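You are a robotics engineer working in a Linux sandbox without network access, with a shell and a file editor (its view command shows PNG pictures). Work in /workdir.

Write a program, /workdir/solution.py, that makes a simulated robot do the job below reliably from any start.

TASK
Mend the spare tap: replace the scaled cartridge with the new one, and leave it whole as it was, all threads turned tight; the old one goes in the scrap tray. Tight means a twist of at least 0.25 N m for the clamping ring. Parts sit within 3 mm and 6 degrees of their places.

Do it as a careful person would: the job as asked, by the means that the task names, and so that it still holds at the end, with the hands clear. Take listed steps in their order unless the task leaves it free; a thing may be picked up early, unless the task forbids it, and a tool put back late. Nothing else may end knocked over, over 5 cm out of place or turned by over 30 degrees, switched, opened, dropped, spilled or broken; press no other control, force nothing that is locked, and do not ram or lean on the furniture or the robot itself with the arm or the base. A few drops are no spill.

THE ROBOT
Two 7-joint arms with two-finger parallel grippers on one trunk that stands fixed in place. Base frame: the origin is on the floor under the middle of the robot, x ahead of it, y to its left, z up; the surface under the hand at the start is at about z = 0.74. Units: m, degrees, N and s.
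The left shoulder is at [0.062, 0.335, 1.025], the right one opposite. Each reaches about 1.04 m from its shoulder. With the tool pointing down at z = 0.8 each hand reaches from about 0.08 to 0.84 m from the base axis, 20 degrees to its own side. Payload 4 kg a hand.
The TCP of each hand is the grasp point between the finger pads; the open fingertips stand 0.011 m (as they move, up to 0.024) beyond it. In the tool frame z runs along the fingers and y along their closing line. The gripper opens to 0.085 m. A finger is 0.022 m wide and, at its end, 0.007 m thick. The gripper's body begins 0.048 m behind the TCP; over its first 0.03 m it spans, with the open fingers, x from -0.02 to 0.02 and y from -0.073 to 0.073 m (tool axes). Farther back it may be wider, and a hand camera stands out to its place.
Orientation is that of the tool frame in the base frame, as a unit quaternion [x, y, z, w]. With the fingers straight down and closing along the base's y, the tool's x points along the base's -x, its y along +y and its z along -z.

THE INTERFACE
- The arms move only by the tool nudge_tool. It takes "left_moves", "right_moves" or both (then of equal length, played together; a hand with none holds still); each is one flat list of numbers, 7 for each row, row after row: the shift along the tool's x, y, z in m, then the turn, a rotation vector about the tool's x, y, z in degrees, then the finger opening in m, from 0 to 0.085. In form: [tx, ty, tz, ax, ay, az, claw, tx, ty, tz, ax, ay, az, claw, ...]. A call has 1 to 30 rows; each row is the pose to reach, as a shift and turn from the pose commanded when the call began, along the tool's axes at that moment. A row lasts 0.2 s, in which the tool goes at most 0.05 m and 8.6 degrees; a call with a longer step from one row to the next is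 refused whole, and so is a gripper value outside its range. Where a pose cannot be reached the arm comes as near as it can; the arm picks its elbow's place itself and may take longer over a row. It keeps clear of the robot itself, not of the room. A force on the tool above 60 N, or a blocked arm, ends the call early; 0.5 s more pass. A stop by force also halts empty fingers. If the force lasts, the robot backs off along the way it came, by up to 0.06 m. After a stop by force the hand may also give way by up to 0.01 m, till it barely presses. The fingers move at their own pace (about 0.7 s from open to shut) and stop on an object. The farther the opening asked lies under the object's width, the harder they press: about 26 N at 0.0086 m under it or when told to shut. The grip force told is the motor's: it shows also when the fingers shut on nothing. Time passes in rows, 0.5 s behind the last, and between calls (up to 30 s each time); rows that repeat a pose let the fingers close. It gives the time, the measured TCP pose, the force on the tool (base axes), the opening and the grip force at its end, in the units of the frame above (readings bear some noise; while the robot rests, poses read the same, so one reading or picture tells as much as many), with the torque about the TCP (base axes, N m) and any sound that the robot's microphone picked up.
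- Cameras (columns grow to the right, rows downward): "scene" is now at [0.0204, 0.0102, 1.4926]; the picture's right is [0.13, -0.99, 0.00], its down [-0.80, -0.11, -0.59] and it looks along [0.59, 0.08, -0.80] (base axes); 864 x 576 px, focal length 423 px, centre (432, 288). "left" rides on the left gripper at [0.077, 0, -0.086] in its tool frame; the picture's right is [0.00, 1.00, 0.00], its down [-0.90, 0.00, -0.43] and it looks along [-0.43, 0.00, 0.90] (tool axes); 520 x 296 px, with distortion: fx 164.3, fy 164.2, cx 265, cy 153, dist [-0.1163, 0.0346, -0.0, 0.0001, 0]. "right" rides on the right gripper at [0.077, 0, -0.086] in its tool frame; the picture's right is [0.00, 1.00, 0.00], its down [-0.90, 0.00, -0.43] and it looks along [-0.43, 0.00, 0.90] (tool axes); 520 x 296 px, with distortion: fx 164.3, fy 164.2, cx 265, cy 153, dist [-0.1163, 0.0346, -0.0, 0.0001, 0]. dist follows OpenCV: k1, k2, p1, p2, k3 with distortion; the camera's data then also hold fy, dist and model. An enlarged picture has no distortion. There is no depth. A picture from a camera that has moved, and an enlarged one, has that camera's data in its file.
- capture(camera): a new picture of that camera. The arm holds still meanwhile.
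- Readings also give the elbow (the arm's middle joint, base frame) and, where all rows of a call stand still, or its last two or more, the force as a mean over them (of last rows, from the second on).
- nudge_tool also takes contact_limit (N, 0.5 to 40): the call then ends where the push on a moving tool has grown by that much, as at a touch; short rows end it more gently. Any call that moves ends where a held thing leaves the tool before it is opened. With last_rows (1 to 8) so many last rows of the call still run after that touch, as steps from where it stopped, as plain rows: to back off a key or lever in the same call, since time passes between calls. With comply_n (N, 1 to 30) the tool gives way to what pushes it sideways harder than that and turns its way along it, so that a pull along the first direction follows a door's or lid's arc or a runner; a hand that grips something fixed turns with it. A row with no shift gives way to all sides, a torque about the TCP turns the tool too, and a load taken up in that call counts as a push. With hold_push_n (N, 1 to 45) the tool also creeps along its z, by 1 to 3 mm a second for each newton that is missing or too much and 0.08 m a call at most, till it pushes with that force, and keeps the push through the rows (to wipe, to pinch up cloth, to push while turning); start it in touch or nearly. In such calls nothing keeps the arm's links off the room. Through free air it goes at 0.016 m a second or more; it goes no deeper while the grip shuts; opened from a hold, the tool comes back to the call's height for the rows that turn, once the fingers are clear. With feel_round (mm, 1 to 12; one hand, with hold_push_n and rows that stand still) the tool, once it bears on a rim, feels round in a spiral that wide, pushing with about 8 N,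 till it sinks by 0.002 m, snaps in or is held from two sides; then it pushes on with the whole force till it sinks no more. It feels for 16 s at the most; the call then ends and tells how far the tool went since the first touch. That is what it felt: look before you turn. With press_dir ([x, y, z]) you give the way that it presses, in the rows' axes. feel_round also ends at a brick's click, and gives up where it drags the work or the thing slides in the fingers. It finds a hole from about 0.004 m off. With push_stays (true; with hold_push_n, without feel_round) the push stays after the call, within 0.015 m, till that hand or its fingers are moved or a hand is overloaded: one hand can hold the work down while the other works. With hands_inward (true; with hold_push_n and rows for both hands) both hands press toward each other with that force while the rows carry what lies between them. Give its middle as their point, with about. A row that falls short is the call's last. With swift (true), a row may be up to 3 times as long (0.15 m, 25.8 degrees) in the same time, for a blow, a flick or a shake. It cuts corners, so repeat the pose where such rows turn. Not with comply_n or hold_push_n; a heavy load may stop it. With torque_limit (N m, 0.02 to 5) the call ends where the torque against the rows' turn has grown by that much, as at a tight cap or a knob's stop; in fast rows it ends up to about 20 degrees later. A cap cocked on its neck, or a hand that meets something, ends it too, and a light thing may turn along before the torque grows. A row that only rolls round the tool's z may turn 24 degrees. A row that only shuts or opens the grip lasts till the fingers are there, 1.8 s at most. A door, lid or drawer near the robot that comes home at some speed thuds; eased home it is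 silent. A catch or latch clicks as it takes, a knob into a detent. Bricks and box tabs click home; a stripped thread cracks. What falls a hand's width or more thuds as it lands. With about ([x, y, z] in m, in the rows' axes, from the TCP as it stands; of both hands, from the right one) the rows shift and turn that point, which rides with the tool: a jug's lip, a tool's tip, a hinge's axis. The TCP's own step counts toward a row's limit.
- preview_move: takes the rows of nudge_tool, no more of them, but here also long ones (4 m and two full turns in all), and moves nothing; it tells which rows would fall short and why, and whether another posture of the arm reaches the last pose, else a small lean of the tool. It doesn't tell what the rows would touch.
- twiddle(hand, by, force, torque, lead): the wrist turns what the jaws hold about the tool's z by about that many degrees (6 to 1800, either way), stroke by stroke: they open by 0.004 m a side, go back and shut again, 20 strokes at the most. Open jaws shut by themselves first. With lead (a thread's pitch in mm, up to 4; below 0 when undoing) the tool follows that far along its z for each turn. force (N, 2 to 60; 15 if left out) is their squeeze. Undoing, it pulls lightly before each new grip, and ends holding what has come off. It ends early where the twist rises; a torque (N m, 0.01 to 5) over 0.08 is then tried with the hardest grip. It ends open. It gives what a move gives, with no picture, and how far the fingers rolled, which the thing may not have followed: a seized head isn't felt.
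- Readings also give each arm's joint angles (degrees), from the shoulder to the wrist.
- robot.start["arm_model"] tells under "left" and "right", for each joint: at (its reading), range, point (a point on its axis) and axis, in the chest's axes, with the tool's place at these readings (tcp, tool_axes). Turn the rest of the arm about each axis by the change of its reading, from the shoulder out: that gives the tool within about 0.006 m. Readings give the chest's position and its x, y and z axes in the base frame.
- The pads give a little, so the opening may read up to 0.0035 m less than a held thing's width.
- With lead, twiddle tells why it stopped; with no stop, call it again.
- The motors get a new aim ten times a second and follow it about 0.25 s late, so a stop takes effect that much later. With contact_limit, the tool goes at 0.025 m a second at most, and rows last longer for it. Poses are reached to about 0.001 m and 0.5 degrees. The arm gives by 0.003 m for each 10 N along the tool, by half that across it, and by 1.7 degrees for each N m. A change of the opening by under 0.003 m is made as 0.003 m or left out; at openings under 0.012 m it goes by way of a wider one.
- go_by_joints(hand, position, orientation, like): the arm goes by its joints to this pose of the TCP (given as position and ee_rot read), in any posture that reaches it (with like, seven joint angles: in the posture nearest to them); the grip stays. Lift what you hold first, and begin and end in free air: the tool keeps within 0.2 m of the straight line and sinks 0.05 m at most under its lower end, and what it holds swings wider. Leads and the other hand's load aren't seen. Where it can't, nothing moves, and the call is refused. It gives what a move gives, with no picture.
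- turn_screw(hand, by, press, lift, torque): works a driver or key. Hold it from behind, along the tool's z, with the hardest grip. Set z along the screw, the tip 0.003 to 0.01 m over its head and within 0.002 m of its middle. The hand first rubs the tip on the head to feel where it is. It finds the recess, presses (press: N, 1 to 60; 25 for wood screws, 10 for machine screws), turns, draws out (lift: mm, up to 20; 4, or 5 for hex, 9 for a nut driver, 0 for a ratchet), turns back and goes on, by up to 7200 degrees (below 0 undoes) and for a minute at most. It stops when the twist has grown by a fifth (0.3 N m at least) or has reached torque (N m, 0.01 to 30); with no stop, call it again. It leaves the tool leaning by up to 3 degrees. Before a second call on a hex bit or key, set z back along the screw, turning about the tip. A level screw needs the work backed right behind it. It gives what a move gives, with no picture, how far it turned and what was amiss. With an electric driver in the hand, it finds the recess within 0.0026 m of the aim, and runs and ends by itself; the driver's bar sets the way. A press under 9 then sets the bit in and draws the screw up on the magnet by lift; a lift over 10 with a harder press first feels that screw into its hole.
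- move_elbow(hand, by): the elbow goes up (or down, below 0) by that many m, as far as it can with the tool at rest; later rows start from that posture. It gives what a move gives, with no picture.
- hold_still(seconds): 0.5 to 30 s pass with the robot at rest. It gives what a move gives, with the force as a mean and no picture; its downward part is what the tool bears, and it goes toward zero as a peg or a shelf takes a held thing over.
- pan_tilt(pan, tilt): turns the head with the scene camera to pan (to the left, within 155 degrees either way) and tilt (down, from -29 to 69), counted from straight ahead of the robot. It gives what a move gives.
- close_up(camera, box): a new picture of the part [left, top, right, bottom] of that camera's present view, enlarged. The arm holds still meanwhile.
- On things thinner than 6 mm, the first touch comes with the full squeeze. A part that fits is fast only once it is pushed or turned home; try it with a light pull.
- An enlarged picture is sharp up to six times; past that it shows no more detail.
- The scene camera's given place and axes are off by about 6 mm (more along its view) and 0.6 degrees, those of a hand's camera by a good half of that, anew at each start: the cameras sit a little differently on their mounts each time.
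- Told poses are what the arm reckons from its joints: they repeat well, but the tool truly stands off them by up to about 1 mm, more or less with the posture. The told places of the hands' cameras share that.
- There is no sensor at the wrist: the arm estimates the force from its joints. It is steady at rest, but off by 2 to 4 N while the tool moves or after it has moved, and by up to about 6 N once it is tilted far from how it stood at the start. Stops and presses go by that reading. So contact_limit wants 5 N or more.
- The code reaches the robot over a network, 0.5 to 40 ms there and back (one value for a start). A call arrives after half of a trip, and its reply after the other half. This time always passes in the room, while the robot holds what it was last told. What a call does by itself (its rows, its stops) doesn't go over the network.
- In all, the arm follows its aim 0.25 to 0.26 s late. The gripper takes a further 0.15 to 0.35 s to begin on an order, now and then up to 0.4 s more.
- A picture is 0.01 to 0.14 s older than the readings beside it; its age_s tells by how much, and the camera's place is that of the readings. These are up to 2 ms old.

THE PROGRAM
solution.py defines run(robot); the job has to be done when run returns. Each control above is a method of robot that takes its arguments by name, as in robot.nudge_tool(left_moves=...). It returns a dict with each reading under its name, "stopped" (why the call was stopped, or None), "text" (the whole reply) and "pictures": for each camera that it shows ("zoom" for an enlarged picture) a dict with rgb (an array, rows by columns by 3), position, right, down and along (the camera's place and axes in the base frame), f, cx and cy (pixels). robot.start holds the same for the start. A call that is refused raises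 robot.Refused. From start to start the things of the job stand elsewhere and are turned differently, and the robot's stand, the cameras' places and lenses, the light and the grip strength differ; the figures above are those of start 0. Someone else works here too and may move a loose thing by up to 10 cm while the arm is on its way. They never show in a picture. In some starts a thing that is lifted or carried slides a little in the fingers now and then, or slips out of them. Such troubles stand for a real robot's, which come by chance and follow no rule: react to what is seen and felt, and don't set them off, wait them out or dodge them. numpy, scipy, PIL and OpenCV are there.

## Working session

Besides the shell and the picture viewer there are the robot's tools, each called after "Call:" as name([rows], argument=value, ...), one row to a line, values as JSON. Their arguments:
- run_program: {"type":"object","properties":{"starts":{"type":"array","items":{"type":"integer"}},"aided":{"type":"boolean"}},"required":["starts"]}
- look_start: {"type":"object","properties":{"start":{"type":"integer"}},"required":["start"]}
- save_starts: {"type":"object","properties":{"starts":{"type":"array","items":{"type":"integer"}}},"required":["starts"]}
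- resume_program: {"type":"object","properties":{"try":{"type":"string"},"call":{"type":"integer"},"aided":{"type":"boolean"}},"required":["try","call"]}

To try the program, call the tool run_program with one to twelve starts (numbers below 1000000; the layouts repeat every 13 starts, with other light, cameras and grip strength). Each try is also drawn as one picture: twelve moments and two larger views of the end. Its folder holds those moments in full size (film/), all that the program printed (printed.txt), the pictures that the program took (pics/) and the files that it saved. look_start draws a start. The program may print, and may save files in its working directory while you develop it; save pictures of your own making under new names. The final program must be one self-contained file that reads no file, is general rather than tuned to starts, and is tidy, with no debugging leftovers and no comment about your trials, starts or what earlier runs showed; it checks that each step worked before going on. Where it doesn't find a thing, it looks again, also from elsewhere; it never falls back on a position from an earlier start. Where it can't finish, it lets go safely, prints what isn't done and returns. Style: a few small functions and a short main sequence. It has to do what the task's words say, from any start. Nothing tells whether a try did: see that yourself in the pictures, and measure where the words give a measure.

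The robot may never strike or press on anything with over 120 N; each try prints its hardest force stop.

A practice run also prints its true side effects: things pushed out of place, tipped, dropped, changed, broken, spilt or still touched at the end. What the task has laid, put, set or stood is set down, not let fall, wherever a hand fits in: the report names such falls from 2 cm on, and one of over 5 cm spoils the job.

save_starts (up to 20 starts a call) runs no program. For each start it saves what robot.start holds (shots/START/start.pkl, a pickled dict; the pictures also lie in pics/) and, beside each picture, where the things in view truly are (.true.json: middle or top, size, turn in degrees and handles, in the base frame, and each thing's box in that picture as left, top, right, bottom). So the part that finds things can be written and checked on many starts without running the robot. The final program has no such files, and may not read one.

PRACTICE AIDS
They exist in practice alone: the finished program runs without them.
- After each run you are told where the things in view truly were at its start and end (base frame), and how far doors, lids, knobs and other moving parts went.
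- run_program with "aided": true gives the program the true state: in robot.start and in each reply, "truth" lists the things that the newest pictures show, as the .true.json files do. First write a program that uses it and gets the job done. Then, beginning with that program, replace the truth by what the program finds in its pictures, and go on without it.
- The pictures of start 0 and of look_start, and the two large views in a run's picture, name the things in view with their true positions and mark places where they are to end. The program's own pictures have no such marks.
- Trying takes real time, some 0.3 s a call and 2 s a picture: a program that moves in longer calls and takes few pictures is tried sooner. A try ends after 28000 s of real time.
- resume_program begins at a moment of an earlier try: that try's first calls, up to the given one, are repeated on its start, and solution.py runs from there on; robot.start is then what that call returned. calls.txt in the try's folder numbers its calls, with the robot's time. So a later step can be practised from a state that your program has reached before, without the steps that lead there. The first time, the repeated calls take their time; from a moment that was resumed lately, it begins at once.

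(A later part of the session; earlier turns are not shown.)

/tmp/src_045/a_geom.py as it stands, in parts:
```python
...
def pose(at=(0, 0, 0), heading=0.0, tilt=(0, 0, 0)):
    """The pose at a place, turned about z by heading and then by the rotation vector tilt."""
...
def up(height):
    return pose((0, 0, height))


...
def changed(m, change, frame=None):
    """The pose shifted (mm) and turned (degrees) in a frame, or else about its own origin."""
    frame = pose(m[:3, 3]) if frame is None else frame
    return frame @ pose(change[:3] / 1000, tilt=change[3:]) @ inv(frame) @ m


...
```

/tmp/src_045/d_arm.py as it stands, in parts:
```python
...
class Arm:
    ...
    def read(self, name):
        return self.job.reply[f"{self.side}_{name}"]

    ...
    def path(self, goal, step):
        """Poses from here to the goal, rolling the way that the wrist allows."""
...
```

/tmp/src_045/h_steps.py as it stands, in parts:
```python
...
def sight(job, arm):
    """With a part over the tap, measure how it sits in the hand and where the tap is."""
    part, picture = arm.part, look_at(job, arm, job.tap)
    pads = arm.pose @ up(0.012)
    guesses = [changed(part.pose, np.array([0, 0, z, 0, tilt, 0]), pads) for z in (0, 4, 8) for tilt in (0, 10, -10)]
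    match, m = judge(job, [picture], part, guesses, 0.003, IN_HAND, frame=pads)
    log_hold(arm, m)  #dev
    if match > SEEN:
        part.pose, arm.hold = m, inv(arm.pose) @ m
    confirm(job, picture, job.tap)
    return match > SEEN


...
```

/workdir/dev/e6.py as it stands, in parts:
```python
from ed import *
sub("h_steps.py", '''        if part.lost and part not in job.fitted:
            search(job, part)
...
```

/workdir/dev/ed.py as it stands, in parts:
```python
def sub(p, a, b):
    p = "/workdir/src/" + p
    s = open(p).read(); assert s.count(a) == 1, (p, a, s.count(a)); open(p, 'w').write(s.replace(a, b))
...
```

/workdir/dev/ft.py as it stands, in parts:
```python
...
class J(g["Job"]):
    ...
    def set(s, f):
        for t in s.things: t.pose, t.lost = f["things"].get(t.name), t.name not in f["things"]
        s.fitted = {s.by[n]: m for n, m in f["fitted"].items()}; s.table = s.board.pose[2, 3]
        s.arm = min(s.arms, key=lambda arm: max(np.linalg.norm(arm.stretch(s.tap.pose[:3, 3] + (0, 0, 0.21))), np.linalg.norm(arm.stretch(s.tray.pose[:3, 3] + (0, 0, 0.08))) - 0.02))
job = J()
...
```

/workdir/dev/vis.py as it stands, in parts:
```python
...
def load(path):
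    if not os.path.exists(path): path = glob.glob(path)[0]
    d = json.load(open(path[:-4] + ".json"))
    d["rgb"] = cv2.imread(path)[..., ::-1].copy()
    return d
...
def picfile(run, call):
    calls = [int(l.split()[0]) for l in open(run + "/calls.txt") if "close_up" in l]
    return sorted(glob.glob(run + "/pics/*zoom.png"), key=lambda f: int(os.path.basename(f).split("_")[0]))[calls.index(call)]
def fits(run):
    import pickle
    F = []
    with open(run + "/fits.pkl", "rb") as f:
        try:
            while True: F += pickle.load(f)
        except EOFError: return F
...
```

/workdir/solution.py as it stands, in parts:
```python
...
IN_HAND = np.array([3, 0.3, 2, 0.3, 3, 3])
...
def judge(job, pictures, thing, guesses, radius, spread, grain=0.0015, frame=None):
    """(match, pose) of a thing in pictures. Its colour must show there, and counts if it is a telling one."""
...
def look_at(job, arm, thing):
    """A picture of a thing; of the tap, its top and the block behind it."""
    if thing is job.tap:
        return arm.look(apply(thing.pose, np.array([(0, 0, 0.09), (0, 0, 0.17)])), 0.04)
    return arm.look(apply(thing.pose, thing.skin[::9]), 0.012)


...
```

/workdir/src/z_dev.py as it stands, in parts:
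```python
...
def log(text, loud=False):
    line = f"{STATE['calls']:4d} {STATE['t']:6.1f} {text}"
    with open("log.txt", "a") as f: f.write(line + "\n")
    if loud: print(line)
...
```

```bash
cd /workdir; cat src/c_things.py; grep -h -B1 "HOLD" runs/04[0-5]_start*/log.txt | grep -v "^--" | paste - - | awk '{print}' | sed 's/  */ /g' | grep -E "lever" | cut -c1-260 | awk '{print}' | sort -t= -k2 -n | head -40
```

```text
# ------------------------------------------------------------------ the things of the job

UPRIGHT, ON_SIDE, UPSIDE_DOWN = np.eye(4), pose(tilt=(0, -90, 0)), pose(tilt=(0, 180, 0))
SLANTS = [pose(tilt=(0, -angle, 0)) for angle in (28, 48, 68, 112, 132, 152)]
PITCH, THREAD = 0.0015, 0.004625  # how far the ring rises in one turn, and on its whole thread


class Thing:
    """faces: in how many directions it looks the same; paint: points at which its colour shows;
    rests: how it can lie on a floor; leans: how it can lie propped up on something."""
    rests, leans = [UPRIGHT], []

    def __init__(self, name, solids, colour="plain", faces=2):
        self.name, self.solids, self.colour, self.faces = name, solids, colour, faces
        self.skin = self.paint = skin(solids)
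        self.middle = (self.skin.min(0) + self.skin.max(0)) / 2
        self.pose, self.lost, self.finds = None, True, []

    def place(self):
        return apply(self.pose, self.middle)

    def foot(self, m):
        """The height of its lowest point in that pose."""
        return apply(m, self.skin)[:, 2].min()

    def rested(self, m, floor):
        return up(floor - self.foot(m)) @ m

    def attitudes(self, tilt):
        """Its poses on a floor with that tilt, turned every way, with its middle over the origin."""
        period = 360 / self.faces if abs(tilt[2, 2]) > 0.99 and self.faces > 2 else 360
        last = 0 if self.pose is None else heading_of(self.pose)
        return [self.rested(pose(heading=last + turn) @ tilt @ pose(-self.middle), 0)
                for turn in np.arange(0, period, 12 if period == 360 else 30)]

    def tipped(self, m, angle):
        """The pose tipped to every side, as if one edge were propped up."""
        ways = np.linspace(0, 2 * np.pi, max(6, angle // 3), endpoint=False)
        tips = [np.array([0, 0, 0, np.cos(way), np.sin(way), 0]) * angle for way in ways]
        return [self.rested(changed(m, tip, pose(apply(m, self.middle))), self.foot(m)) for tip in tips]

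    def lookalikes(self, m):
        """The pose, and others that it may be taken for: turned end for end, or tipped over a step."""
        swapped = changed(m, np.array([0, 0, 0, 0, 0, 180]), pose(apply(m, self.middle)))
        return [m, swapped, *self.tipped(m, 10), *self.tipped(up(-0.008) @ m, 10)]


class Part(Thing):
    """A part of the tap. seat: its foot's height in the tap; entry: how far above that it has to be lined up;
    tips: the height of the fingertips that hold it from above;
    pinches: where it can be held, the usual place first, as (frame, length along that frame's z, width, faces);
    heavy: its centre of mass; stands: the poses on a floor in which it can be let go."""

    def __init__(self, name, solids, colour, paint, seat, entry, tips, pinches, heavy, faces=12,
                 rests=(UPRIGHT, ON_SIDE, UPSIDE_DOWN), leans=SLANTS):
        super().__init__(name, solids, colour, faces)
        self.paint = lathe((paint[0], paint[1]), (paint[0], paint[1] + 1)).corners
        self.seat, self.entry, self.tips, self.pinches, self.width = seat, entry, tips, pinches, pinches[0][2]
        self.rests, self.leans, self.heavy = rests, leans, np.array(heavy)
        spins = [pose(heading=spin) for spin in range(0, 360, 15)]
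        level = [self.rested(tilt @ spin, 0) for tilt in rests for spin in (spins if tilt is ON_SIDE else spins[:1])]
        askew = [self.rested(pose(tilt=(0, -angle, 0)) @ spin, 0) for angle in (30, 45, 58) for spin in spins]
        self.stands = np.array(level + [m for m in askew if self.rights_itself(m)])

    def rights_itself(self, m):
        """Whether it rests on its foot's rim in this pose, which leans toward -x, and would tip back upright."""
        rim = apply(m, self.solids[0].corners)
        lowest = rim[rim[:, 2].argmin()]
        return lowest[2] < 0.001 and apply(m, self.heavy)[0] > lowest[0] + 0.0025


def cartridge(name, colour):
    solids = [lathe((17.5, 0), (17.5, 36)), lathe((12.5, 50), smooth=((12.5, 36), (11.5, 51))),
              box((-4.4, 4.4), (-4.4, 4.4), (51, 71)), box((17, 20.3), (-2.3, 2.3), (28, 36))]
    pinches = [(up(0.053), 0.018, 0.009, 24), (up(0.037), 0.013, 0.025, 24), (up(0), 0.036, 0.035, 24)]
    return Part(name, solids, colour, paint=(9, 42), seat=0.092, entry=0.036, tips=0.0525, pinches=pinches,
                heavy=(0, 0, 0.028), faces=4, rests=(UPRIGHT, ON_SIDE), leans=SLANTS[:-1])


def lever():
    root = pose((0.02, 0, 0.0187), tilt=(0, 87, 0))
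    solids = [lathe((21.7, 0), (7.5, 0), (18.7, 25.2), smooth=((21.7, 20.5), (9, 25.8))),
              *moved(root, [box((-2.25, 2.25), (-7, 7), (0, 65))])]
    leans = [pose(tilt=(0, pitch, 0)) @ pose(tilt=(roll, 0, 0))
             for roll in range(0, 360, 45) for pitch in (-22, 0, 25) if pitch or roll % 90]
    return Part("lever", solids, "plain", paint=(14, 15), seat=0.144, entry=0.019, tips=0.0015,
                pinches=[(up(0), 0.0205, 0.044, 24), (root, 0.065, 0.014, 2)], heavy=(0.006, 0, 0.014), faces=2,
                rests=(UPRIGHT, pose(tilt=(90, 8, 8)), pose(tilt=(-90, 8, -8)), UPSIDE_DOWN), leans=leans)


def shroud():
    solids = [lathe((26.5, 0), (26.5, 19), (13.2, 27), (24.5, 0), hollow=lathe((25, -1), (25, 18), (13.7, 27.5)))]
    return Part("shroud", solids, "plain", paint=(19, 20), seat=0.116, entry=0.017, tips=0.0015,
                pinches=[(up(0), 0.019, 0.053, 24)], heavy=(0, 0, 0.015))


def ring():
    solids = [lathe((23.2, 0), (23.2, 15), (13, 15), (20.8, 0), hollow=lathe((21.3, -1), (21.3, 9), (13.5, 15.5)))]
    return Part("clamping ring", solids, "brass", paint=(16.5, 12), seat=0.118, entry=0.012, tips=0.0015,
                pinches=[(up(0), 0.015, 0.0475, 24)], heavy=(0, 0, 0.0095))


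def tap():
    spout = moved(pose((0, 0, 0.062), tilt=(0, 79, 0)), [lathe(smooth=((10.5, 20), (10.5, 128)), sides=24)])
    return Thing("tap", [box((-64.7, 105), (-61.7, 61.7), (0, 27)), lathe((26.5, 27), (26.5, 116.5)),
                         lathe((20.4, 116.5), (20.4, 128), (18.6, 128)), *spout], faces=1)


def tray():
    floor, whole = box((-46, 46), (-56, 56), (1, 4)), lathe((13, 0), (13, 24), (10.5, 24), sides=24, stretch=(37, 47))
    thing = Thing("scrap tray", [floor, whole])
    thing.skin = thing.skin[(abs(thing.skin[:, :2]) > (0.045, 0.055)).any(1) | (thing.skin[:, 2] < 0.005)]
    return thing


def board():
    return Thing("board", [box((-265, 265), (-135, 135), (0, 8))], "red")


def leaflet():
    """The room that is left for the leaflet behind the board, in the board's frame."""
    return Thing("leaflet", moved(pose((0, 0.155, 0), tilt=(-12, 0, 0)), [box((-350, 350), (0, 1), (0, 275))]))


 262 445.9 FIT 50 lever match=0.49 col=1.00 p=[0.6425 0.0625 0.9235] h=-89.4 tilt=8.0 TRUE [0.642, 0.027, 0.938] yaw 0.0 tilt 0 err=[ 0.5 2.5 -2.2]	 262 445.9 HOLD lever shift [-2.9 0.2 1.2] turn [-0.1 -8. -0.6] now [-2.5 0.2 25.2]
 317 547.1 FIT 62 lever match=0.53 col=1.00 p=[0.6449 0.0643 0.9229] h=-90.7 tilt=8.9 TRUE [0.645, 0.028, 0.937] yaw 0.0 tilt 0 err=[-0. 3.2 -1.9]	 317 547.1 HOLD lever shift [-3.9 0. 0.9] turn [ 0.1 -8.8 0.7] now [-4. 0.1 24.2]
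 238 398.4 FIT 38 lever match=0.55 col=1.00 p=[0.6416 0.0638 0.9247] h=-90.5 tilt=8.8 TRUE [0.641, 0.028, 0.939] yaw 0.0 tilt 0 err=[ 0.5 2.7 -2.1]	 238 398.4 HOLD lever shift [-2.9 0.2 1.4] turn [ 0.1 -8.6 0.4] now [-3.1 0.1 24.1]
 342 593.4 FIT 74 lever match=0.55 col=1.00 p=[0.6438 0.0611 0.9235] h=-89.9 tilt=1.9 TRUE [0.644, 0.027, 0.937] yaw 0.0 tilt 0 err=[-0.1 2. -0.8]	 342 593.4 HOLD lever shift [-0.4 0.2 0.9] turn [ 0. -1.6 0. ] now [-0.9 0.4 24.6]
 236 407.2 FIT 38 lever match=0.56 col=1.00 p=[0.6405 0.0101 0.9232] h=-90.6 tilt=1.2 TRUE [0.641, -0.023, 0.937] yaw 0.0 tilt 0 err=[-0.5 1.1 -1.1]	 236 407.2 HOLD lever shift [-0.4 1. 0.8] turn [-0.1 -0.9 0.6] now [-0.1 1.1 24.5]
 293 498.6 FIT 50 lever match=0.56 col=1.00 p=[0.6421 0.0632 0.9237] h=-89.8 tilt=6.8 TRUE [0.642, 0.028, 0.935] yaw 0.0 tilt 4 err=[0.1 2.4 1. ]	 293 498.6 HOLD lever shift [-2.5 0.2 1.7] turn [-0. -7. -0.3] now [-2. 0.1 26.3]
 286 494.1 FIT 62 lever match=0.58 col=1.00 p=[0.6427 0.0622 0.9241] h=-90.1 tilt=1.6 TRUE [0.642, 0.028, 0.938] yaw -1.0 tilt 0 err=[ 0.7 2.2 -1.1]	 286 494.1 HOLD lever shift [-0.6 0.1 0.6] turn [ 0. -1.5 -0.1] now [-0.6 0.2 24. ]
 419 748.1 FIT 75 lever match=0.58 col=1.00 p=[0.6407 0.0137 0.9247] h=-82.5 tilt=1.6 TRUE [0.645, -0.02, 0.937] yaw 7.0 tilt 0 err=[-4.3 1.7 0.5]	 419 748.1 HOLD lever shift [-1.8 0. 1.3] turn [-0. -1.3 -0.3] now [-1.2 -0.1 25.1]
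 290 475.8 FIT 47 lever match=0.59 col=1.00 p=[0.595 0.0642 0.925 ] h=-90.7 tilt=7.9 TRUE [0.594, 0.029, 0.939] yaw 0.0 tilt 0 err=[ 1. 2.2 -1.7]	 290 475.8 HOLD lever shift [-2.8 -0.2 1.4] turn [ 0. -8.1 0.7] now [-3.1 -0.2 24.6]
 303 498.6 FIT 51 lever match=0.60 col=1.00 p=[ 0.6441 -0.039 0.9232] h=-88.9 tilt=1.8 TRUE [0.643, -0.072, 0.937] yaw 0.0 tilt 0 err=[ 1.2 1.9 -0.7]	 303 498.6 HOLD lever shift [-1.8 0.3 0.8] turn [ 0. -1.4 -0.7] now [-1.8 0.2 24.5]
 250 423.7 FIT 40 lever match=0.61 col=1.00 p=[0.6426 0.0102 0.9245] h=-90.3 tilt=0.7 TRUE [0.643, -0.023, 0.938] yaw 0.0 tilt 0 err=[-0.4 1.4 -0.7]	 250 423.7 HOLD lever shift [-0.1 0.3 0.8] turn [ 0. -0.8 0.1] now [-0.1 0.3 23.7]
 266 455.2 FIT 44 lever match=0.61 col=1.00 p=[ 0.6923 -0.0918 0.9251] h=-89.7 tilt=2.0 TRUE [0.692, -0.124, 0.938] yaw 0.0 tilt 0 err=[0.3 1.2 0.4]	 266 455.2 HOLD lever shift [-0.7 -0.2 0.7] turn [-0. -1.6 -0.1] now [-0.7 -0.1 24.2]
 315 510.0 FIT 58 lever match=0.61 col=1.00 p=[0.5942 0.1117 0.925 ] h=-89.3 tilt=0.6 TRUE [0.593, 0.077, 0.938] yaw 0.0 tilt 0 err=[ 1.2 2.9 -0.2]	 315 510.0 HOLD lever shift [-0.8 0.1 1.5] turn [ 0. -0.8 -0.4] now [-1. 0.1 24.6]
 391 653.6 FIT 74 lever match=0.61 col=1.00 p=[0.643 0.0607 0.9238] h=-90.3 tilt=1.0 TRUE [0.643, 0.027, 0.937] yaw 0.0 tilt 0 err=[-0. 1.8 -0.5]	 391 653.6 HOLD lever shift [-1.2 -0. 0.7] turn [-0. -1.1 0.3] now [-1.6 0. 24. ]
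 279 476.5 FIT 47 lever match=0.62 col=1.00 p=[0.6412 0.0119 0.924 ] h=-89.9 tilt=1.0 TRUE [0.642, -0.021, 0.937] yaw 1.0 tilt 0 err=[-0.8 1. -0.2]	 279 476.5 HOLD lever shift [-0.1 0.2 0.4] turn [ 0. -1.1 0.3] now [ 0.2 0.2 24.8]
 307 497.9 FIT 51 lever match=0.62 col=1.00 p=[ 0.6424 -0.042 0.9232] h=-91.8 tilt=1.2 TRUE [0.642, -0.074, 0.938] yaw 0.0 tilt 0 err=[ 0.4 0.7 -1.9]	 307 497.9 HOLD lever shift [-0.7 0.2 1.1] turn [ 0. -1.3 1.5] now [-0.4 0.1 24.7]
 308 521.2 FIT 51 lever match=0.62 col=1.00 p=[0.6422 0.0634 0.9244] h=-89.3 tilt=1.6 TRUE [0.642, 0.029, 0.938] yaw 0.0 tilt 0 err=[ 0.2 2.4 -0.9]	 308 521.2 HOLD lever shift [-0.7 0.3 0.7] turn [ 0. -1.5 -0.1] now [-1. 0.1 24. ]
 347 584.9 FIT 56 lever match=0.62 col=1.00 p=[0.5925 0.0594 0.9235] h=-89.9 tilt=3.0 TRUE [0.593, 0.027, 0.935] yaw 1.0 tilt 3 err=[-0.5 0.2 1. ]	 347 584.9 HOLD lever shift [-1.2 -0.2 1.7] turn [-0. -3.3 0.3] now [-1.3 -0.2 25.3]
 348 615.4 FIT 77 lever match=0.62 col=1.00 p=[0.6441 0.0108 0.9248] h=-91.1 tilt=0.7 TRUE [0.644, -0.023, 0.938] yaw 0.0 tilt 0 err=[ 0.1 2. -0.4]	 348 615.4 HOLD lever shift [-0.7 -0.2 1.1] turn [-0. -0.5 0.8] now [-1. -0.3 24.2]
 388 694.0 FIT 103 lever match=0.62 col=1.00 p=[0.5946 0.1162 0.9237] h=-89.3 tilt=1.2 TRUE [0.593, 0.081, 0.937] yaw 0.0 tilt 0 err=[ 1.7 3.2 -0.5]	 388 694.0 HOLD lever shift [-0.9 -0.1 1.6] turn [-0. -1.1 -0.3] now [-0.9 0. 25.3]
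 258 413.1 FIT 39 lever match=0.63 col=1.00 p=[ 0.5924 -0.0901 0.9236] h=-90.4 tilt=1.6 TRUE [0.593, -0.122, 0.937] yaw 0.0 tilt 0 err=[-0.6 0.8 -0.3]	 258 413.1 HOLD lever shift [-1.1 -0.3 0.6] turn [-0. -1.6 0.5] now [-0.8 -0.4 24.7]
 316 536.1 FIT 57 lever match=0.63 col=1.00 p=[0.5957 0.059 0.9235] h=-91.3 tilt=0.9 TRUE [0.595, 0.026, 0.937] yaw 0.0 tilt 0 err=[ 0.7 1. -0.7]	 316 536.1 HOLD lever shift [-0. -0.1 0.8] turn [-0. -0.8 0.9] now [-0.2 0. 24.8]
 412 749.8 FIT 107 lever match=0.63 col=1.00 p=[ 0.5921 -0.0912 0.9238] h=-88.4 tilt=1.4 TRUE [0.593, -0.124, 0.938] yaw 1.0 tilt 0 err=[-1. 1.5 -1.2]	 412 749.8 HOLD lever shift [-1.8 0.1 1.8] turn [ 0. -1.4 -0.7] now [-1.6 0.1 25.3]
 234 390.1 FIT 38 lever match=0.64 col=1.00 p=[ 0.6421 -0.0397 0.9236] h=-89.8 tilt=1.2 TRUE [0.642, -0.072, 0.938] yaw 0.0 tilt 0 err=[ 0.1 1. -1.6]	 234 390.1 HOLD lever shift [-1.7 -0. 1.2] turn [-0. -0.9 -0.2] now [-2. 0. 24.8]
 326 552.2 FIT 58 lever match=0.64 col=1.00 p=[ 0.6922 -0.0889 0.9236] h=-90.0 tilt=2.0 TRUE [0.693, -0.122, 0.937] yaw 1.0 tilt 0 err=[-0.8 2.2 -0.1]	 326 552.2 HOLD lever shift [-1.3 -0.1 0.7] turn [-0. -1.8 0.3] now [-1. -0.2 24.2]
 623 1089.6 FIT 169 lever match=0.64 col=1.00 p=[ 0.5944 -0.0896 0.9231] h=-89.2 tilt=1.2 TRUE [0.594, -0.122, 0.937] yaw -1.0 tilt 0 err=[ 0.4 1. -1.1]	 623 1089.6 HOLD lever shift [-1.7 0.1 1.2] turn [ 0. -1.4 -0.3] now [-1.1 -0. 24.9]
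 243 394.8 FIT 38 lever match=0.65 col=1.00 p=[ 0.6415 -0.0403 0.9244] h=-89.2 tilt=1.5 TRUE [0.642, -0.073, 0.939] yaw 0.0 tilt 0 err=[-0.5 1.5 -1.6]	 243 394.8 HOLD lever shift [-1.6 0.1 1.2] turn [ 0. -1.4 -0. ] now [-1.9 0.1 24.5]
 250 441.2 FIT 43 lever match=0.66 col=1.00 p=[0.6421 0.0593 0.9242] h=-90.1 tilt=0.9 TRUE [0.643, 0.026, 0.938] yaw 1.0 tilt 0 err=[-0.9 1.4 -1. ]	 250 441.2 HOLD lever shift [-0.4 0.2 1.9] turn [ 0. -1. 0.1] now [-0.7 0.1 25.5]
 305 522.0 FIT 54 lever match=0.66 col=1.00 p=[ 0.6927 -0.0901 0.9223] h=-89.8 tilt=1.9 TRUE [0.693, -0.123, 0.934] yaw 0.0 tilt 4 err=[-0.3 0.8 0.9]	 305 522.0 HOLD lever shift [-1.3 0. 2.4] turn [-0. 1.9 -0. ] now [-1.4 0. 26.6]
 293 505.2 FIT 48 lever match=0.73 col=1.00 p=[0.6413 0.0103 0.9256] h=-89.8 tilt=1.5 TRUE [0.641, -0.023, 0.938] yaw 0.0 tilt 1 err=[0.2 1.4 0.3]	 293 505.2 HOLD lever shift [-1. 0.1 0.2] turn [-0. -1.1 -0.2] now [-0.4 0. 23.7]
 293 492.4 FIT 49 lever match=0.77 col=1.00 p=[0.5927 0.0599 0.9243] h=-91.2 tilt=1.0 TRUE [0.592, 0.027, 0.938] yaw -1.0 tilt 0 err=[ 0.7 1. -0.9]	 293 492.4 HOLD lever shift [-0.2 -0.1 0.9] turn [-0. -0.7 1. ] now [-0. -0.2 24.2]
 340 561.9 FIT 61 lever match=0.79 col=1.00 p=[0.6426 0.0617 0.9233] h=-90.1 tilt=1.3 TRUE [0.643, 0.028, 0.938] yaw 0.0 tilt 0 err=[-0.4 1.8 -2. ]	 340 561.9 HOLD lever shift [-1.3 -0. 0.6] turn [-0. -1.4 0.2] now [-1.6 -0.2 24.6]
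 327 573.8 FIT 67 lever match=0.81 col=1.00 p=[0.5935 0.0581 0.9248] h=-90.2 tilt=0.5 TRUE [0.594, 0.026, 0.938] yaw 0.0 tilt 0 err=[-0.5 0.3 -0.4]	 327 573.8 HOLD lever shift [-0.3 -0.2 0.5] turn [-0. -0.4 0.1] now [ 0.2 -0.1 23.9]
```

```bash
cd /workdir; grep -l "HOLD lever shift \[-[23].[589]" runs/04[0-5]_start*/log.txt; cd dev; OMP_NUM_THREADS=1 C=4 python3 vw.py 045:78:50b 045:78:50 045:78:62b 045:78:62 045:87:38b 045:87:38 045:87:50b 045:87:50; cat vis.py; cat ft.py | head -60
```

```text
runs/043_start66/log.txt
runs/045_start78/log.txt
runs/045_start87/log.txt
import sys, json, glob, os
import numpy as np, cv2
np.set_printoptions(precision=4, suppress=True, linewidth=170)
def lib(*names):
    g = {}
    src = "".join(open(f"/workdir/src/{n}.py").read() for n in names)
    exec(compile(src, "lib", "exec"), g)
    return g
def load(path):
    if not os.path.exists(path): path = glob.glob(path)[0]
    d = json.load(open(path[:-4] + ".json"))
    d["rgb"] = cv2.imread(path)[..., ::-1].copy()
    return d
def draw(g, pic, items, scale=2, edges=False, gain=1.3):
    im = cv2.resize(np.clip(pic.rgb[..., ::-1] * gain, 0, 255).astype(np.uint8), None, fx=scale, fy=scale, interpolation=cv2.INTER_CUBIC)
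    if edges:
        e = cv2.resize(np.abs(pic.edges).astype(np.float32), None, fx=scale, fy=scale, interpolation=cv2.INTER_NEAREST)[..., None] * 0.8
        im = (im * (1 - e) + np.array([255, 0, 255]) * e).astype(np.uint8)
    for solids, m in items:
        pts, *_ = pic.outline(solids, m)
        for z in (pic.pixels(pts) + 0.5 + 0.5j) * scale - 0.5 - 0.5j:
            cv2.circle(im, (int(z.real * 16), int(z.imag * 16)), 16, (0, 255, 0), -1, cv2.LINE_AA, 4)
    return im
def sheet(ims, cols, out="/tmp/m.png"):
    h, w = max(i.shape[0] for i in ims), max(i.shape[1] for i in ims)
    ims = [cv2.copyMakeBorder(i, 0, h - i.shape[0], 0, w - i.shape[1], 0) for i in ims]
    while len(ims) % cols: ims.append(np.zeros_like(ims[0]))
    cv2.imwrite(out, np.vstack([np.hstack(ims[i:i + cols]) for i in range(0, len(ims), cols)]))
def picfile(run, call):
    calls = [int(l.split()[0]) for l in open(run + "/calls.txt") if "close_up" in l]
    return sorted(glob.glob(run + "/pics/*zoom.png"), key=lambda f: int(os.path.basename(f).split("_")[0]))[calls.index(call)]
def fits(run):
    import pickle
    F = []
    with open(run + "/fits.pkl", "rb") as f:
        try:
            while True: F += pickle.load(f)
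        except EOFError: return F
def rundir(name):
    a, _, b = name.partition(":")
    return glob.glob(f"/workdir/runs/{a}_start{b}" if b else f"/workdir/runs/{a}*")[0]
def fitpic(g, run, k):
    run = rundir(run)
    f = fits(run)[k]
    p = g["Picture"](load(picfile(run, f["call"] - 1))); p.camera = f["camera"]
    return p, f
def full():
    os.chdir("/tmp"); g = {}; exec(open("/workdir/solution.py").read(), g); return g
"""offline job state + pictures from logs"""
from vis import *
import time, pickle, re
g = full()
for n in ("log", "log_fit", "log_lug"): g[n] = lambda *a, **k: None
class A(g["Arm"]):
    def __init__(s, job, side):
        s.job, s.side, s.sign = job, side, 1 if side == "left" else -1
        s.shoulder = np.array([0.06, 0.33 * s.sign, 1.025]); s.part = None; s.mount = g["pose"]((0.077, 0, -0.086))
class J(g["Job"]):
    def __init__(s):
        G = g; s.table = 0.74
        s.board, s.tap, s.tray, s.leaflet = G["board"](), G["tap"](), G["tray"](), G["leaflet"]()
        s.lever, s.shroud, s.ring = G["lever"](), G["shroud"](), G["ring"]()
        s.old, s.new = G["cartridge"]("scaled cartridge", "tan"), G["cartridge"]("new cartridge", "blue")
        s.parts = [s.lever, s.shroud, s.ring, s.old, s.new]; s.things = [s.board, s.tap, s.tray, s.leaflet, *s.parts]
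        s.by = {t.name: t for t in s.things}; s.arms = [A(s, "left"), A(s, "right")]; s.busy = None
    def set(s, f):
        for t in s.things: t.pose, t.lost = f["things"].get(t.name), t.name not in f["things"]
        s.fitted = {s.by[n]: m for n, m in f["fitted"].items()}; s.table = s.board.pose[2, 3]
        s.arm = min(s.arms, key=lambda arm: max(np.linalg.norm(arm.stretch(s.tap.pose[:3, 3] + (0, 0, 0.21))), np.linalg.norm(arm.stretch(s.tray.pose[:3, 3] + (0, 0, 0.08))) - 0.02))
job = J()
def pic(run, f):
    p = g["Picture"](load(picfile(run, f["call"] - 1))); p.camera = f["camera"]
    h = min(f["hands"], key=lambda h: np.linalg.norm(h[0][:3, 3] - f["camera"][:3, 3]))
    p.hand = p.screens = g["moved"](h[0], g["hand_shape"](round(max(h[1], 0), 3))[0][:-2])
    return p
def pics(run, f):
    out = []
    for call, camera, _, (hand, width) in f["views"]:
        p = g["Picture"](load(picfile(run, call - 1))); p.camera = camera
        p.hand = p.screens = g["moved"](hand, g["hand_shape"](round(max(width, 0), 3))[0][:-2]); out.append(p)
        for part in job.parts:
            if not part.lost and not job.on_axis(part): p.blank(g["apply"](part.pose, part.skin))
    return out
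def finds(run):
    F = []
    with open(run + "/finds.pkl", "rb") as f:
        try:
            while True: F += pickle.load(f)
        except EOFError: return F
def best_at(run, c):
    L = [l.split() for l in open(run + "/log.txt") if " FIT " in l]
    c0 = max(int(l[0]) for l in L if int(l[0]) <= int(c))
    L = [(float(re.search(r"match=([-0-9.]+)", " ".join(l))[1]) * (float(re.search(r"col=([-0-9.]+)", " ".join(l))[1]) > 0.15), l[3]) for l in L if int(l[0]) == c0]
    return fits(run)[int(max(L)[1])]
```

View /tmp/m.png

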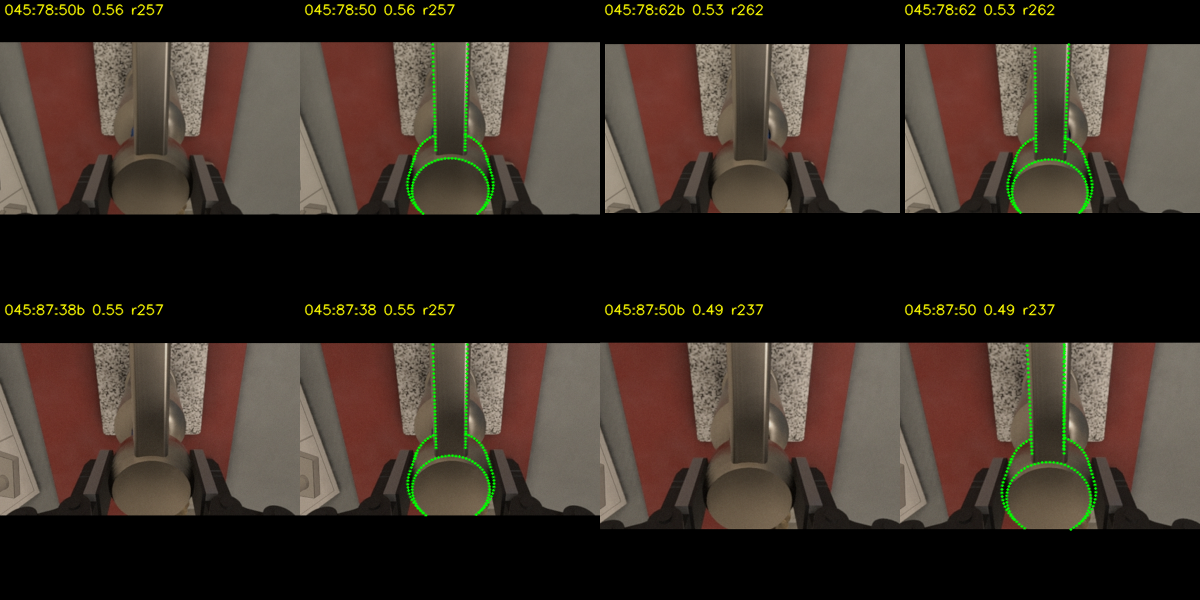

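```bash
cd /workdir/dev; cat > t15.py <<'EOF'
from ft import *
from multiprocessing import Pool
G = g
def one(a):
    run, k, shift = a
    f = fits(run)[k]; job.set(f); part = job.by[f["name"]]
    call, camera, _, (hand, width) = f["views"][0]
    p = G["Picture"](load(picfile(run, call - 1))); p.camera = camera
    p.hand = G["moved"](hand, G["hand_shape"](round(max(width, 0), 3))[0][:-2])
    pads = hand @ G["up"](0.012); out = []
    for tilts in ((0, 10, -10), (0,), (10, -10)):
        guesses = [G["changed"](part.pose, np.array([0, 0, z, 0, t, 0]), pads) for z in (0, 4, 8) for t in tilts]
        match, m = G["judge"](job, [p], part, guesses, 0.003, G["IN_HAND"], frame=pads)
        out.append((round(float(match), 2), round(float(G["tilt_of"](m)), 1), round(float((m[2,3]-part.pose[2,3])*1000),1)))
    return os.path.basename(run), k, f["name"], (f["truth"] or {}).get("tilt"), out
jobs = []
for run in sorted(glob.glob("/workdir/runs/0[34][0-9]_start*")):
    if int(os.path.basename(run)[:3]) < 37 or not os.path.exists(run + "/log.txt"): continue
    L = open(run + "/log.txt").read().split("\n")
    for i, l in enumerate(L):
        if " HOLD " in l and " FIT " in L[i - 1]: jobs.append((run, int(L[i - 1].split()[3]), l))
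print(len(jobs))
with Pool(os.cpu_count()) as P: R = P.map(one, jobs, 1)
pickle.dump(R, open("/tmp/holds.pkl", "wb"))
for r in R:
    if max(o[1] for o in r[4][:2]) > 4 or (r[3] or 0) > 4: print(r)
print("tilted minus level, where tilted result > 6")
for r in R:
    if r[4][2][1] > 6 and r[4][2][0] > r[4][1][0] - 0.03: print(r)
EOF
nproc; time OMP_NUM_THREADS=1 python3 t15.py
```

```text
2
143
('043_start66', 47, 'lever', 0, [(0.59, 7.9, -1.4), (0.56, 1.2, -1.3), (0.59, 7.9, -1.4)])
('045_start78', 50, 'lever', 4, [(0.56, 6.8, -1.7), (0.55, 4.3, -1.6), (0.56, 6.8, -1.7)])
('045_start78', 62, 'lever', 0, [(0.53, 8.9, -0.9), (0.52, 2.0, -0.7), (0.53, 8.9, -0.9)])
('045_start79', 33, 'new cartridge', 0, [(0.52, 11.4, -3.1), (0.58, 0.1, -3.0), (0.52, 11.4, -3.1)])
('045_start87', 38, 'lever', 0, [(0.55, 8.8, -1.4), (0.53, 2.0, -2.1), (0.55, 8.8, -1.4)])
('045_start87', 50, 'lever', 0, [(0.49, 8.0, -1.2), (0.52, 1.7, -1.9), (0.49, 8.0, -1.2)])
tilted minus level, where tilted result > 6
('037_start2009', 62, 'lever', 0, [(0.75, 2.0, -2.2), (0.75, 2.0, -2.2), (0.75, 8.3, -1.4)])
('037_start53018', 49, 'lever', 0, [(0.58, 1.3, -1.0), (0.58, 1.3, -1.0), (0.56, 8.1, -1.9)])
('043_start66', 47, 'lever', 0, [(0.59, 7.9, -1.4), (0.56, 1.2, -1.3), (0.59, 7.9, -1.4)])
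('045_start78', 50, 'lever', 4, [(0.56, 6.8, -1.7), (0.55, 4.3, -1.6), (0.56, 6.8, -1.7)])
('045_start78', 62, 'lever', 0, [(0.53, 8.9, -0.9), (0.52, 2.0, -0.7), (0.53, 8.9, -0.9)])
('045_start85', 77, 'lever', 0, [(0.62, 0.7, -1.1), (0.62, 0.7, -1.1), (0.6, 7.6, -1.6)])
('045_start87', 38, 'lever', 0, [(0.55, 8.8, -1.4), (0.53, 2.0, -2.1), (0.55, 8.8, -1.4)])
('045_start87', 62, 'lever', 0, [(0.58, 1.6, -0.6), (0.58, 1.6, -0.6), (0.57, 8.6, -0.7)])
real	0m36.371s
user	1m10.785s
sys	0m0.476s
```

```bash
cd /workdir/dev; cat > /tmp/e.py <<'EOF'
from ed import *
sub("h_steps.py", '''    """With a part over the tap, measure how it sits in the hand and where the tap is."""
    part, picture = arm.part, look_at(job, arm, job.tap)
    pads = arm.pose @ up(0.012)
    guesses = [changed(part.pose, np.array([0, 0, z, 0, tilt, 0]), pads) for z in (0, 4, 8) for tilt in (0, 10, -10)]
    match, m = judge(job, [picture], part, guesses, 0.003, IN_HAND, frame=pads)
''', '''    """With a part over the tap, measure how it sits in the hand and where the tap is."""
    part, picture, pads = arm.part, look_at(job, arm, job.tap), arm.pose @ up(0.012)

    def slid(*tilts):
        guesses = [changed(part.pose, np.array([0, 0, z, 0, tilt, 0]), pads) for z in (0, 4, 8) for tilt in tilts]
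        return judge(job, [picture], part, guesses, 0.003, IN_HAND, frame=pads)

    level, askew = slid(0), slid(10, -10)
    match, m = askew if askew[0] > level[0] + 0.04 else level
''')
EOF
PYTHONPATH=. python3 /tmp/e.py; cat build.py; python3 build.py final; cd ..; wc solution.py; awk 'length>120' solution.py; grep -n -E "#dev|log\(|inject|truth|STATE|TORTURE" solution.py; python3 -m pyflakes solution.py 2>&1 | head; cat src/a_geom.py
```

```text
import sys, re, glob
final = "final" in sys.argv
files = sorted(glob.glob("/workdir/src/[a-y]_*.py")) + ([] if final else ["/workdir/src/z_dev.py"])
s = "".join(open(f).read() for f in files)
if final: s = "".join(l for l in s.splitlines(True) if not l.rstrip().endswith("#dev"))
open("/workdir/solution.py", "w").write(s)
compile(s, "solution.py", "exec"); print(len(s.splitlines()), "lines")
1560 lines
 1560  9140 72353 solution.py
940:    before, now = (np.log(cv2.GaussianBlur(p.rgb.astype(np.float32), (0, 0), 1.5) + 20) for p in (first, overview(job)))
python3.13: No module named pyflakes
"""Replace the cartridge of a mixer tap.

Things are found by fitting the outlines of simple solid models to the edges in the pictures.
A pose is a 4 x 4 matrix. A thing's frame lies in the middle of its foot, with z up its axis and
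x along its lug, arm or spout.
"""
import contextlib
import functools
import itertools

import cv2
import numpy as np
from scipy.ndimage import maximum_filter1d
from scipy.optimize import least_squares
from scipy.spatial import ConvexHull, cKDTree
from scipy.spatial.transform import Rotation

inv, norm = np.linalg.inv, np.linalg.norm


class Mishap(Exception):
    """A step went wrong and may be tried again."""


class OutOfReach(Mishap):
    """The arm fell short of its goal."""


class Stuck(Exception):
    """The job cannot go on."""


# ------------------------------------------------------------------ poses

def pose(at=(0, 0, 0), heading=0.0, tilt=(0, 0, 0)):
    """The pose at a place, turned about z by heading and then by the rotation vector tilt."""
    m = np.eye(4)
    m[:3, :3] = (Rotation.from_rotvec(tilt, degrees=True)
                 * Rotation.from_euler("z", heading, degrees=True)).as_matrix()
    m[:3, 3] = at
    return m


def up(height):
    return pose((0, 0, height))


def apply(m, points):
    return points @ m[:3, :3].T + m[:3, 3]


def changed(m, change, frame=None):
    """The pose shifted (mm) and turned (degrees) in a frame, or else about its own origin."""
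    frame = pose(m[:3, 3]) if frame is None else frame
    return frame @ pose(change[:3] / 1000, tilt=change[3:]) @ inv(frame) @ m


def heading_of(m, axis=0):
    return np.degrees(np.arctan2(m[1, axis], m[0, axis]))


def tilt_of(m):
    return np.degrees(np.arccos(np.clip(m[2, 2], -1, 1)))


def angle_between(a, b):
    return np.degrees(Rotation.from_matrix(a[:3, :3].T @ b[:3, :3]).magnitude())


def axis_angle(a, b):
    """The angle between two poses' z axes."""
    return tilt_of(inv(a) @ b)


def gap(a, b):
    """The level distance between two poses."""
    return norm(a[:2, 3] - b[:2, 3])


def wrap(angle):
    return (angle + 180) % 360 - 180


def grid(xs, ys):
    return np.array([(x, y, 0) for x in xs for y in ys], float)


FLIP = pose(tilt=(180, 0, 0))


# ------------------------------------------------------------------ shapes, with sizes in mm

class Solid:
    """A convex piece: its corners, its faces, the pairs of corners joined by a sharp edge,
    and perhaps a hollow that can be seen through."""

    def __init__(self, corners, edges, hollow=None):
        self.corners, self.hollow = corners, hollow
        self.edges = {tuple(sorted(e)) for e in edges}
        self.faces = np.unique(ConvexHull(corners).equations.round(6), axis=0)

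    def distance(self, points):
        """How far outside it the points lie at least; below 0 inside."""
        return (points @ self.faces[:, :3].T + self.faces[:, 3]).max(1)

    def crossing(self, points, eye):
        """Where the lines from the points to the eye enter and leave it, as shares of the way."""
        outside = points @ self.faces[:, :3].T + self.faces[:, 3] + 0.0002
        rate = (eye - points) @ self.faces[:, :3].T + 1e-12
        return np.where(rate < 0, -outside / rate, 0).max(1).clip(0), np.where(rate > 0, -outside / rate, 1).min(1)


def lathe(*rims, smooth=(), sides=36, stretch=(0, 0), hollow=None):
    """A round solid from its sharp rims and its smooth ones, each as (radius, height).
    Stretched, it is a block with rounded corners."""
    angles = (np.arange(sides) + 0.5) * 2 * np.pi / sides
    circle = np.transpose([np.cos(angles), np.sin(angles)])
    corners = [(*(r * way + stretch * np.sign(way)), z) for r, z in rims + smooth for way in circle]
    edges = [(k * sides + i, k * sides + (i + 1) % sides) for k in range(len(rims)) for i in range(sides)]
    return Solid(np.array(corners) / 1000, edges, hollow)


def box(xs, ys, zs):
    return Solid(np.array(list(itertools.product(xs, ys, zs))) / 1000,
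                 [(i, i | bit) for i in range(8) for bit in (1, 2, 4) if not i & bit])


def moved(m, solids):
    return [Solid(apply(m, s.corners), s.edges) for s in solids]


def dotted(ends, eye, spacing):
    """Points along the lines between pairs of ends, evenly as the eye sees them, and the lines' directions."""
    starts, steps = ends[:, 0], ends[:, 1] - ends[:, 0]
    lengths = norm(np.cross(steps, starts - eye), axis=1) / norm(starts - eye, axis=1)
    counts = np.maximum(1, np.round(lengths / spacing)).astype(int)
    shares = np.concatenate([(np.arange(n) + 0.5) / n for n in counts])
    starts, steps = np.repeat(starts, counts, 0), np.repeat(steps, counts, 0)
    return starts + shares[:, None] * steps, steps / norm(steps, axis=1, keepdims=True)


def skin(solids):
    """Points all over the solids' surfaces."""
    points = [s.corners for s in solids]
    for s in solids:
        ranges = [np.linspace(a, b, 2 + int((b - a) / 0.006)) for a, b in zip(s.corners.min(0), s.corners.max(0))]
        lattice = np.array(list(itertools.product(*ranges)))
        depth = -s.distance(lattice)
        points.append(lattice[(depth > -1e-5) & (depth < 0.004)])
    return np.concatenate(points)


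def room(solids, m, points):
    """How far the solids, in that pose, keep clear of the points."""
    local, corners = apply(inv(m), points), np.concatenate([s.corners for s in solids])
    local = local[((local > corners.min(0) - 0.02) & (local < corners.max(0) + 0.02)).all(1)]
    return min(s.distance(local).min(initial=0.02) for s in solids)


def hidden(solids, points, eye):
    """Which of the points one of the solids hides from the eye."""
    covered = np.zeros(len(points), bool)
    for s in solids:
        enters, leaves = s.crossing(points, eye)
        opens, closes = s.hollow.crossing(points, eye) if s.hollow else (1, 0)
        covered |= (enters < leaves) & ((enters < opens) | (closes < leaves))
    return covered


def outline(solids, eye, spacing):
    """Points and directions of the edges and silhouettes that are seen from the eye."""
    ends = []
    for s in solids:
        rays = s.corners - eye
        view = Rotation.align_vectors([[0, 0, 1]], [rays.mean(0)])[0].apply(rays)
        silhouette = ConvexHull(view[:, :2] / view[:, 2:]).simplices
        ends.append(s.corners[list(s.edges | {tuple(sorted(e)) for e in silhouette})])
    points, ways = dotted(np.concatenate(ends), eye, spacing)
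    seen = ~hidden(solids, points, eye)
    return points[seen], ways[seen]
```

```bash
cd /workdir; cp solution.py /tmp/final_046.py; rm -rf /tmp/src_046; cp -r src /tmp/src_046
```

```text
(no output)
```

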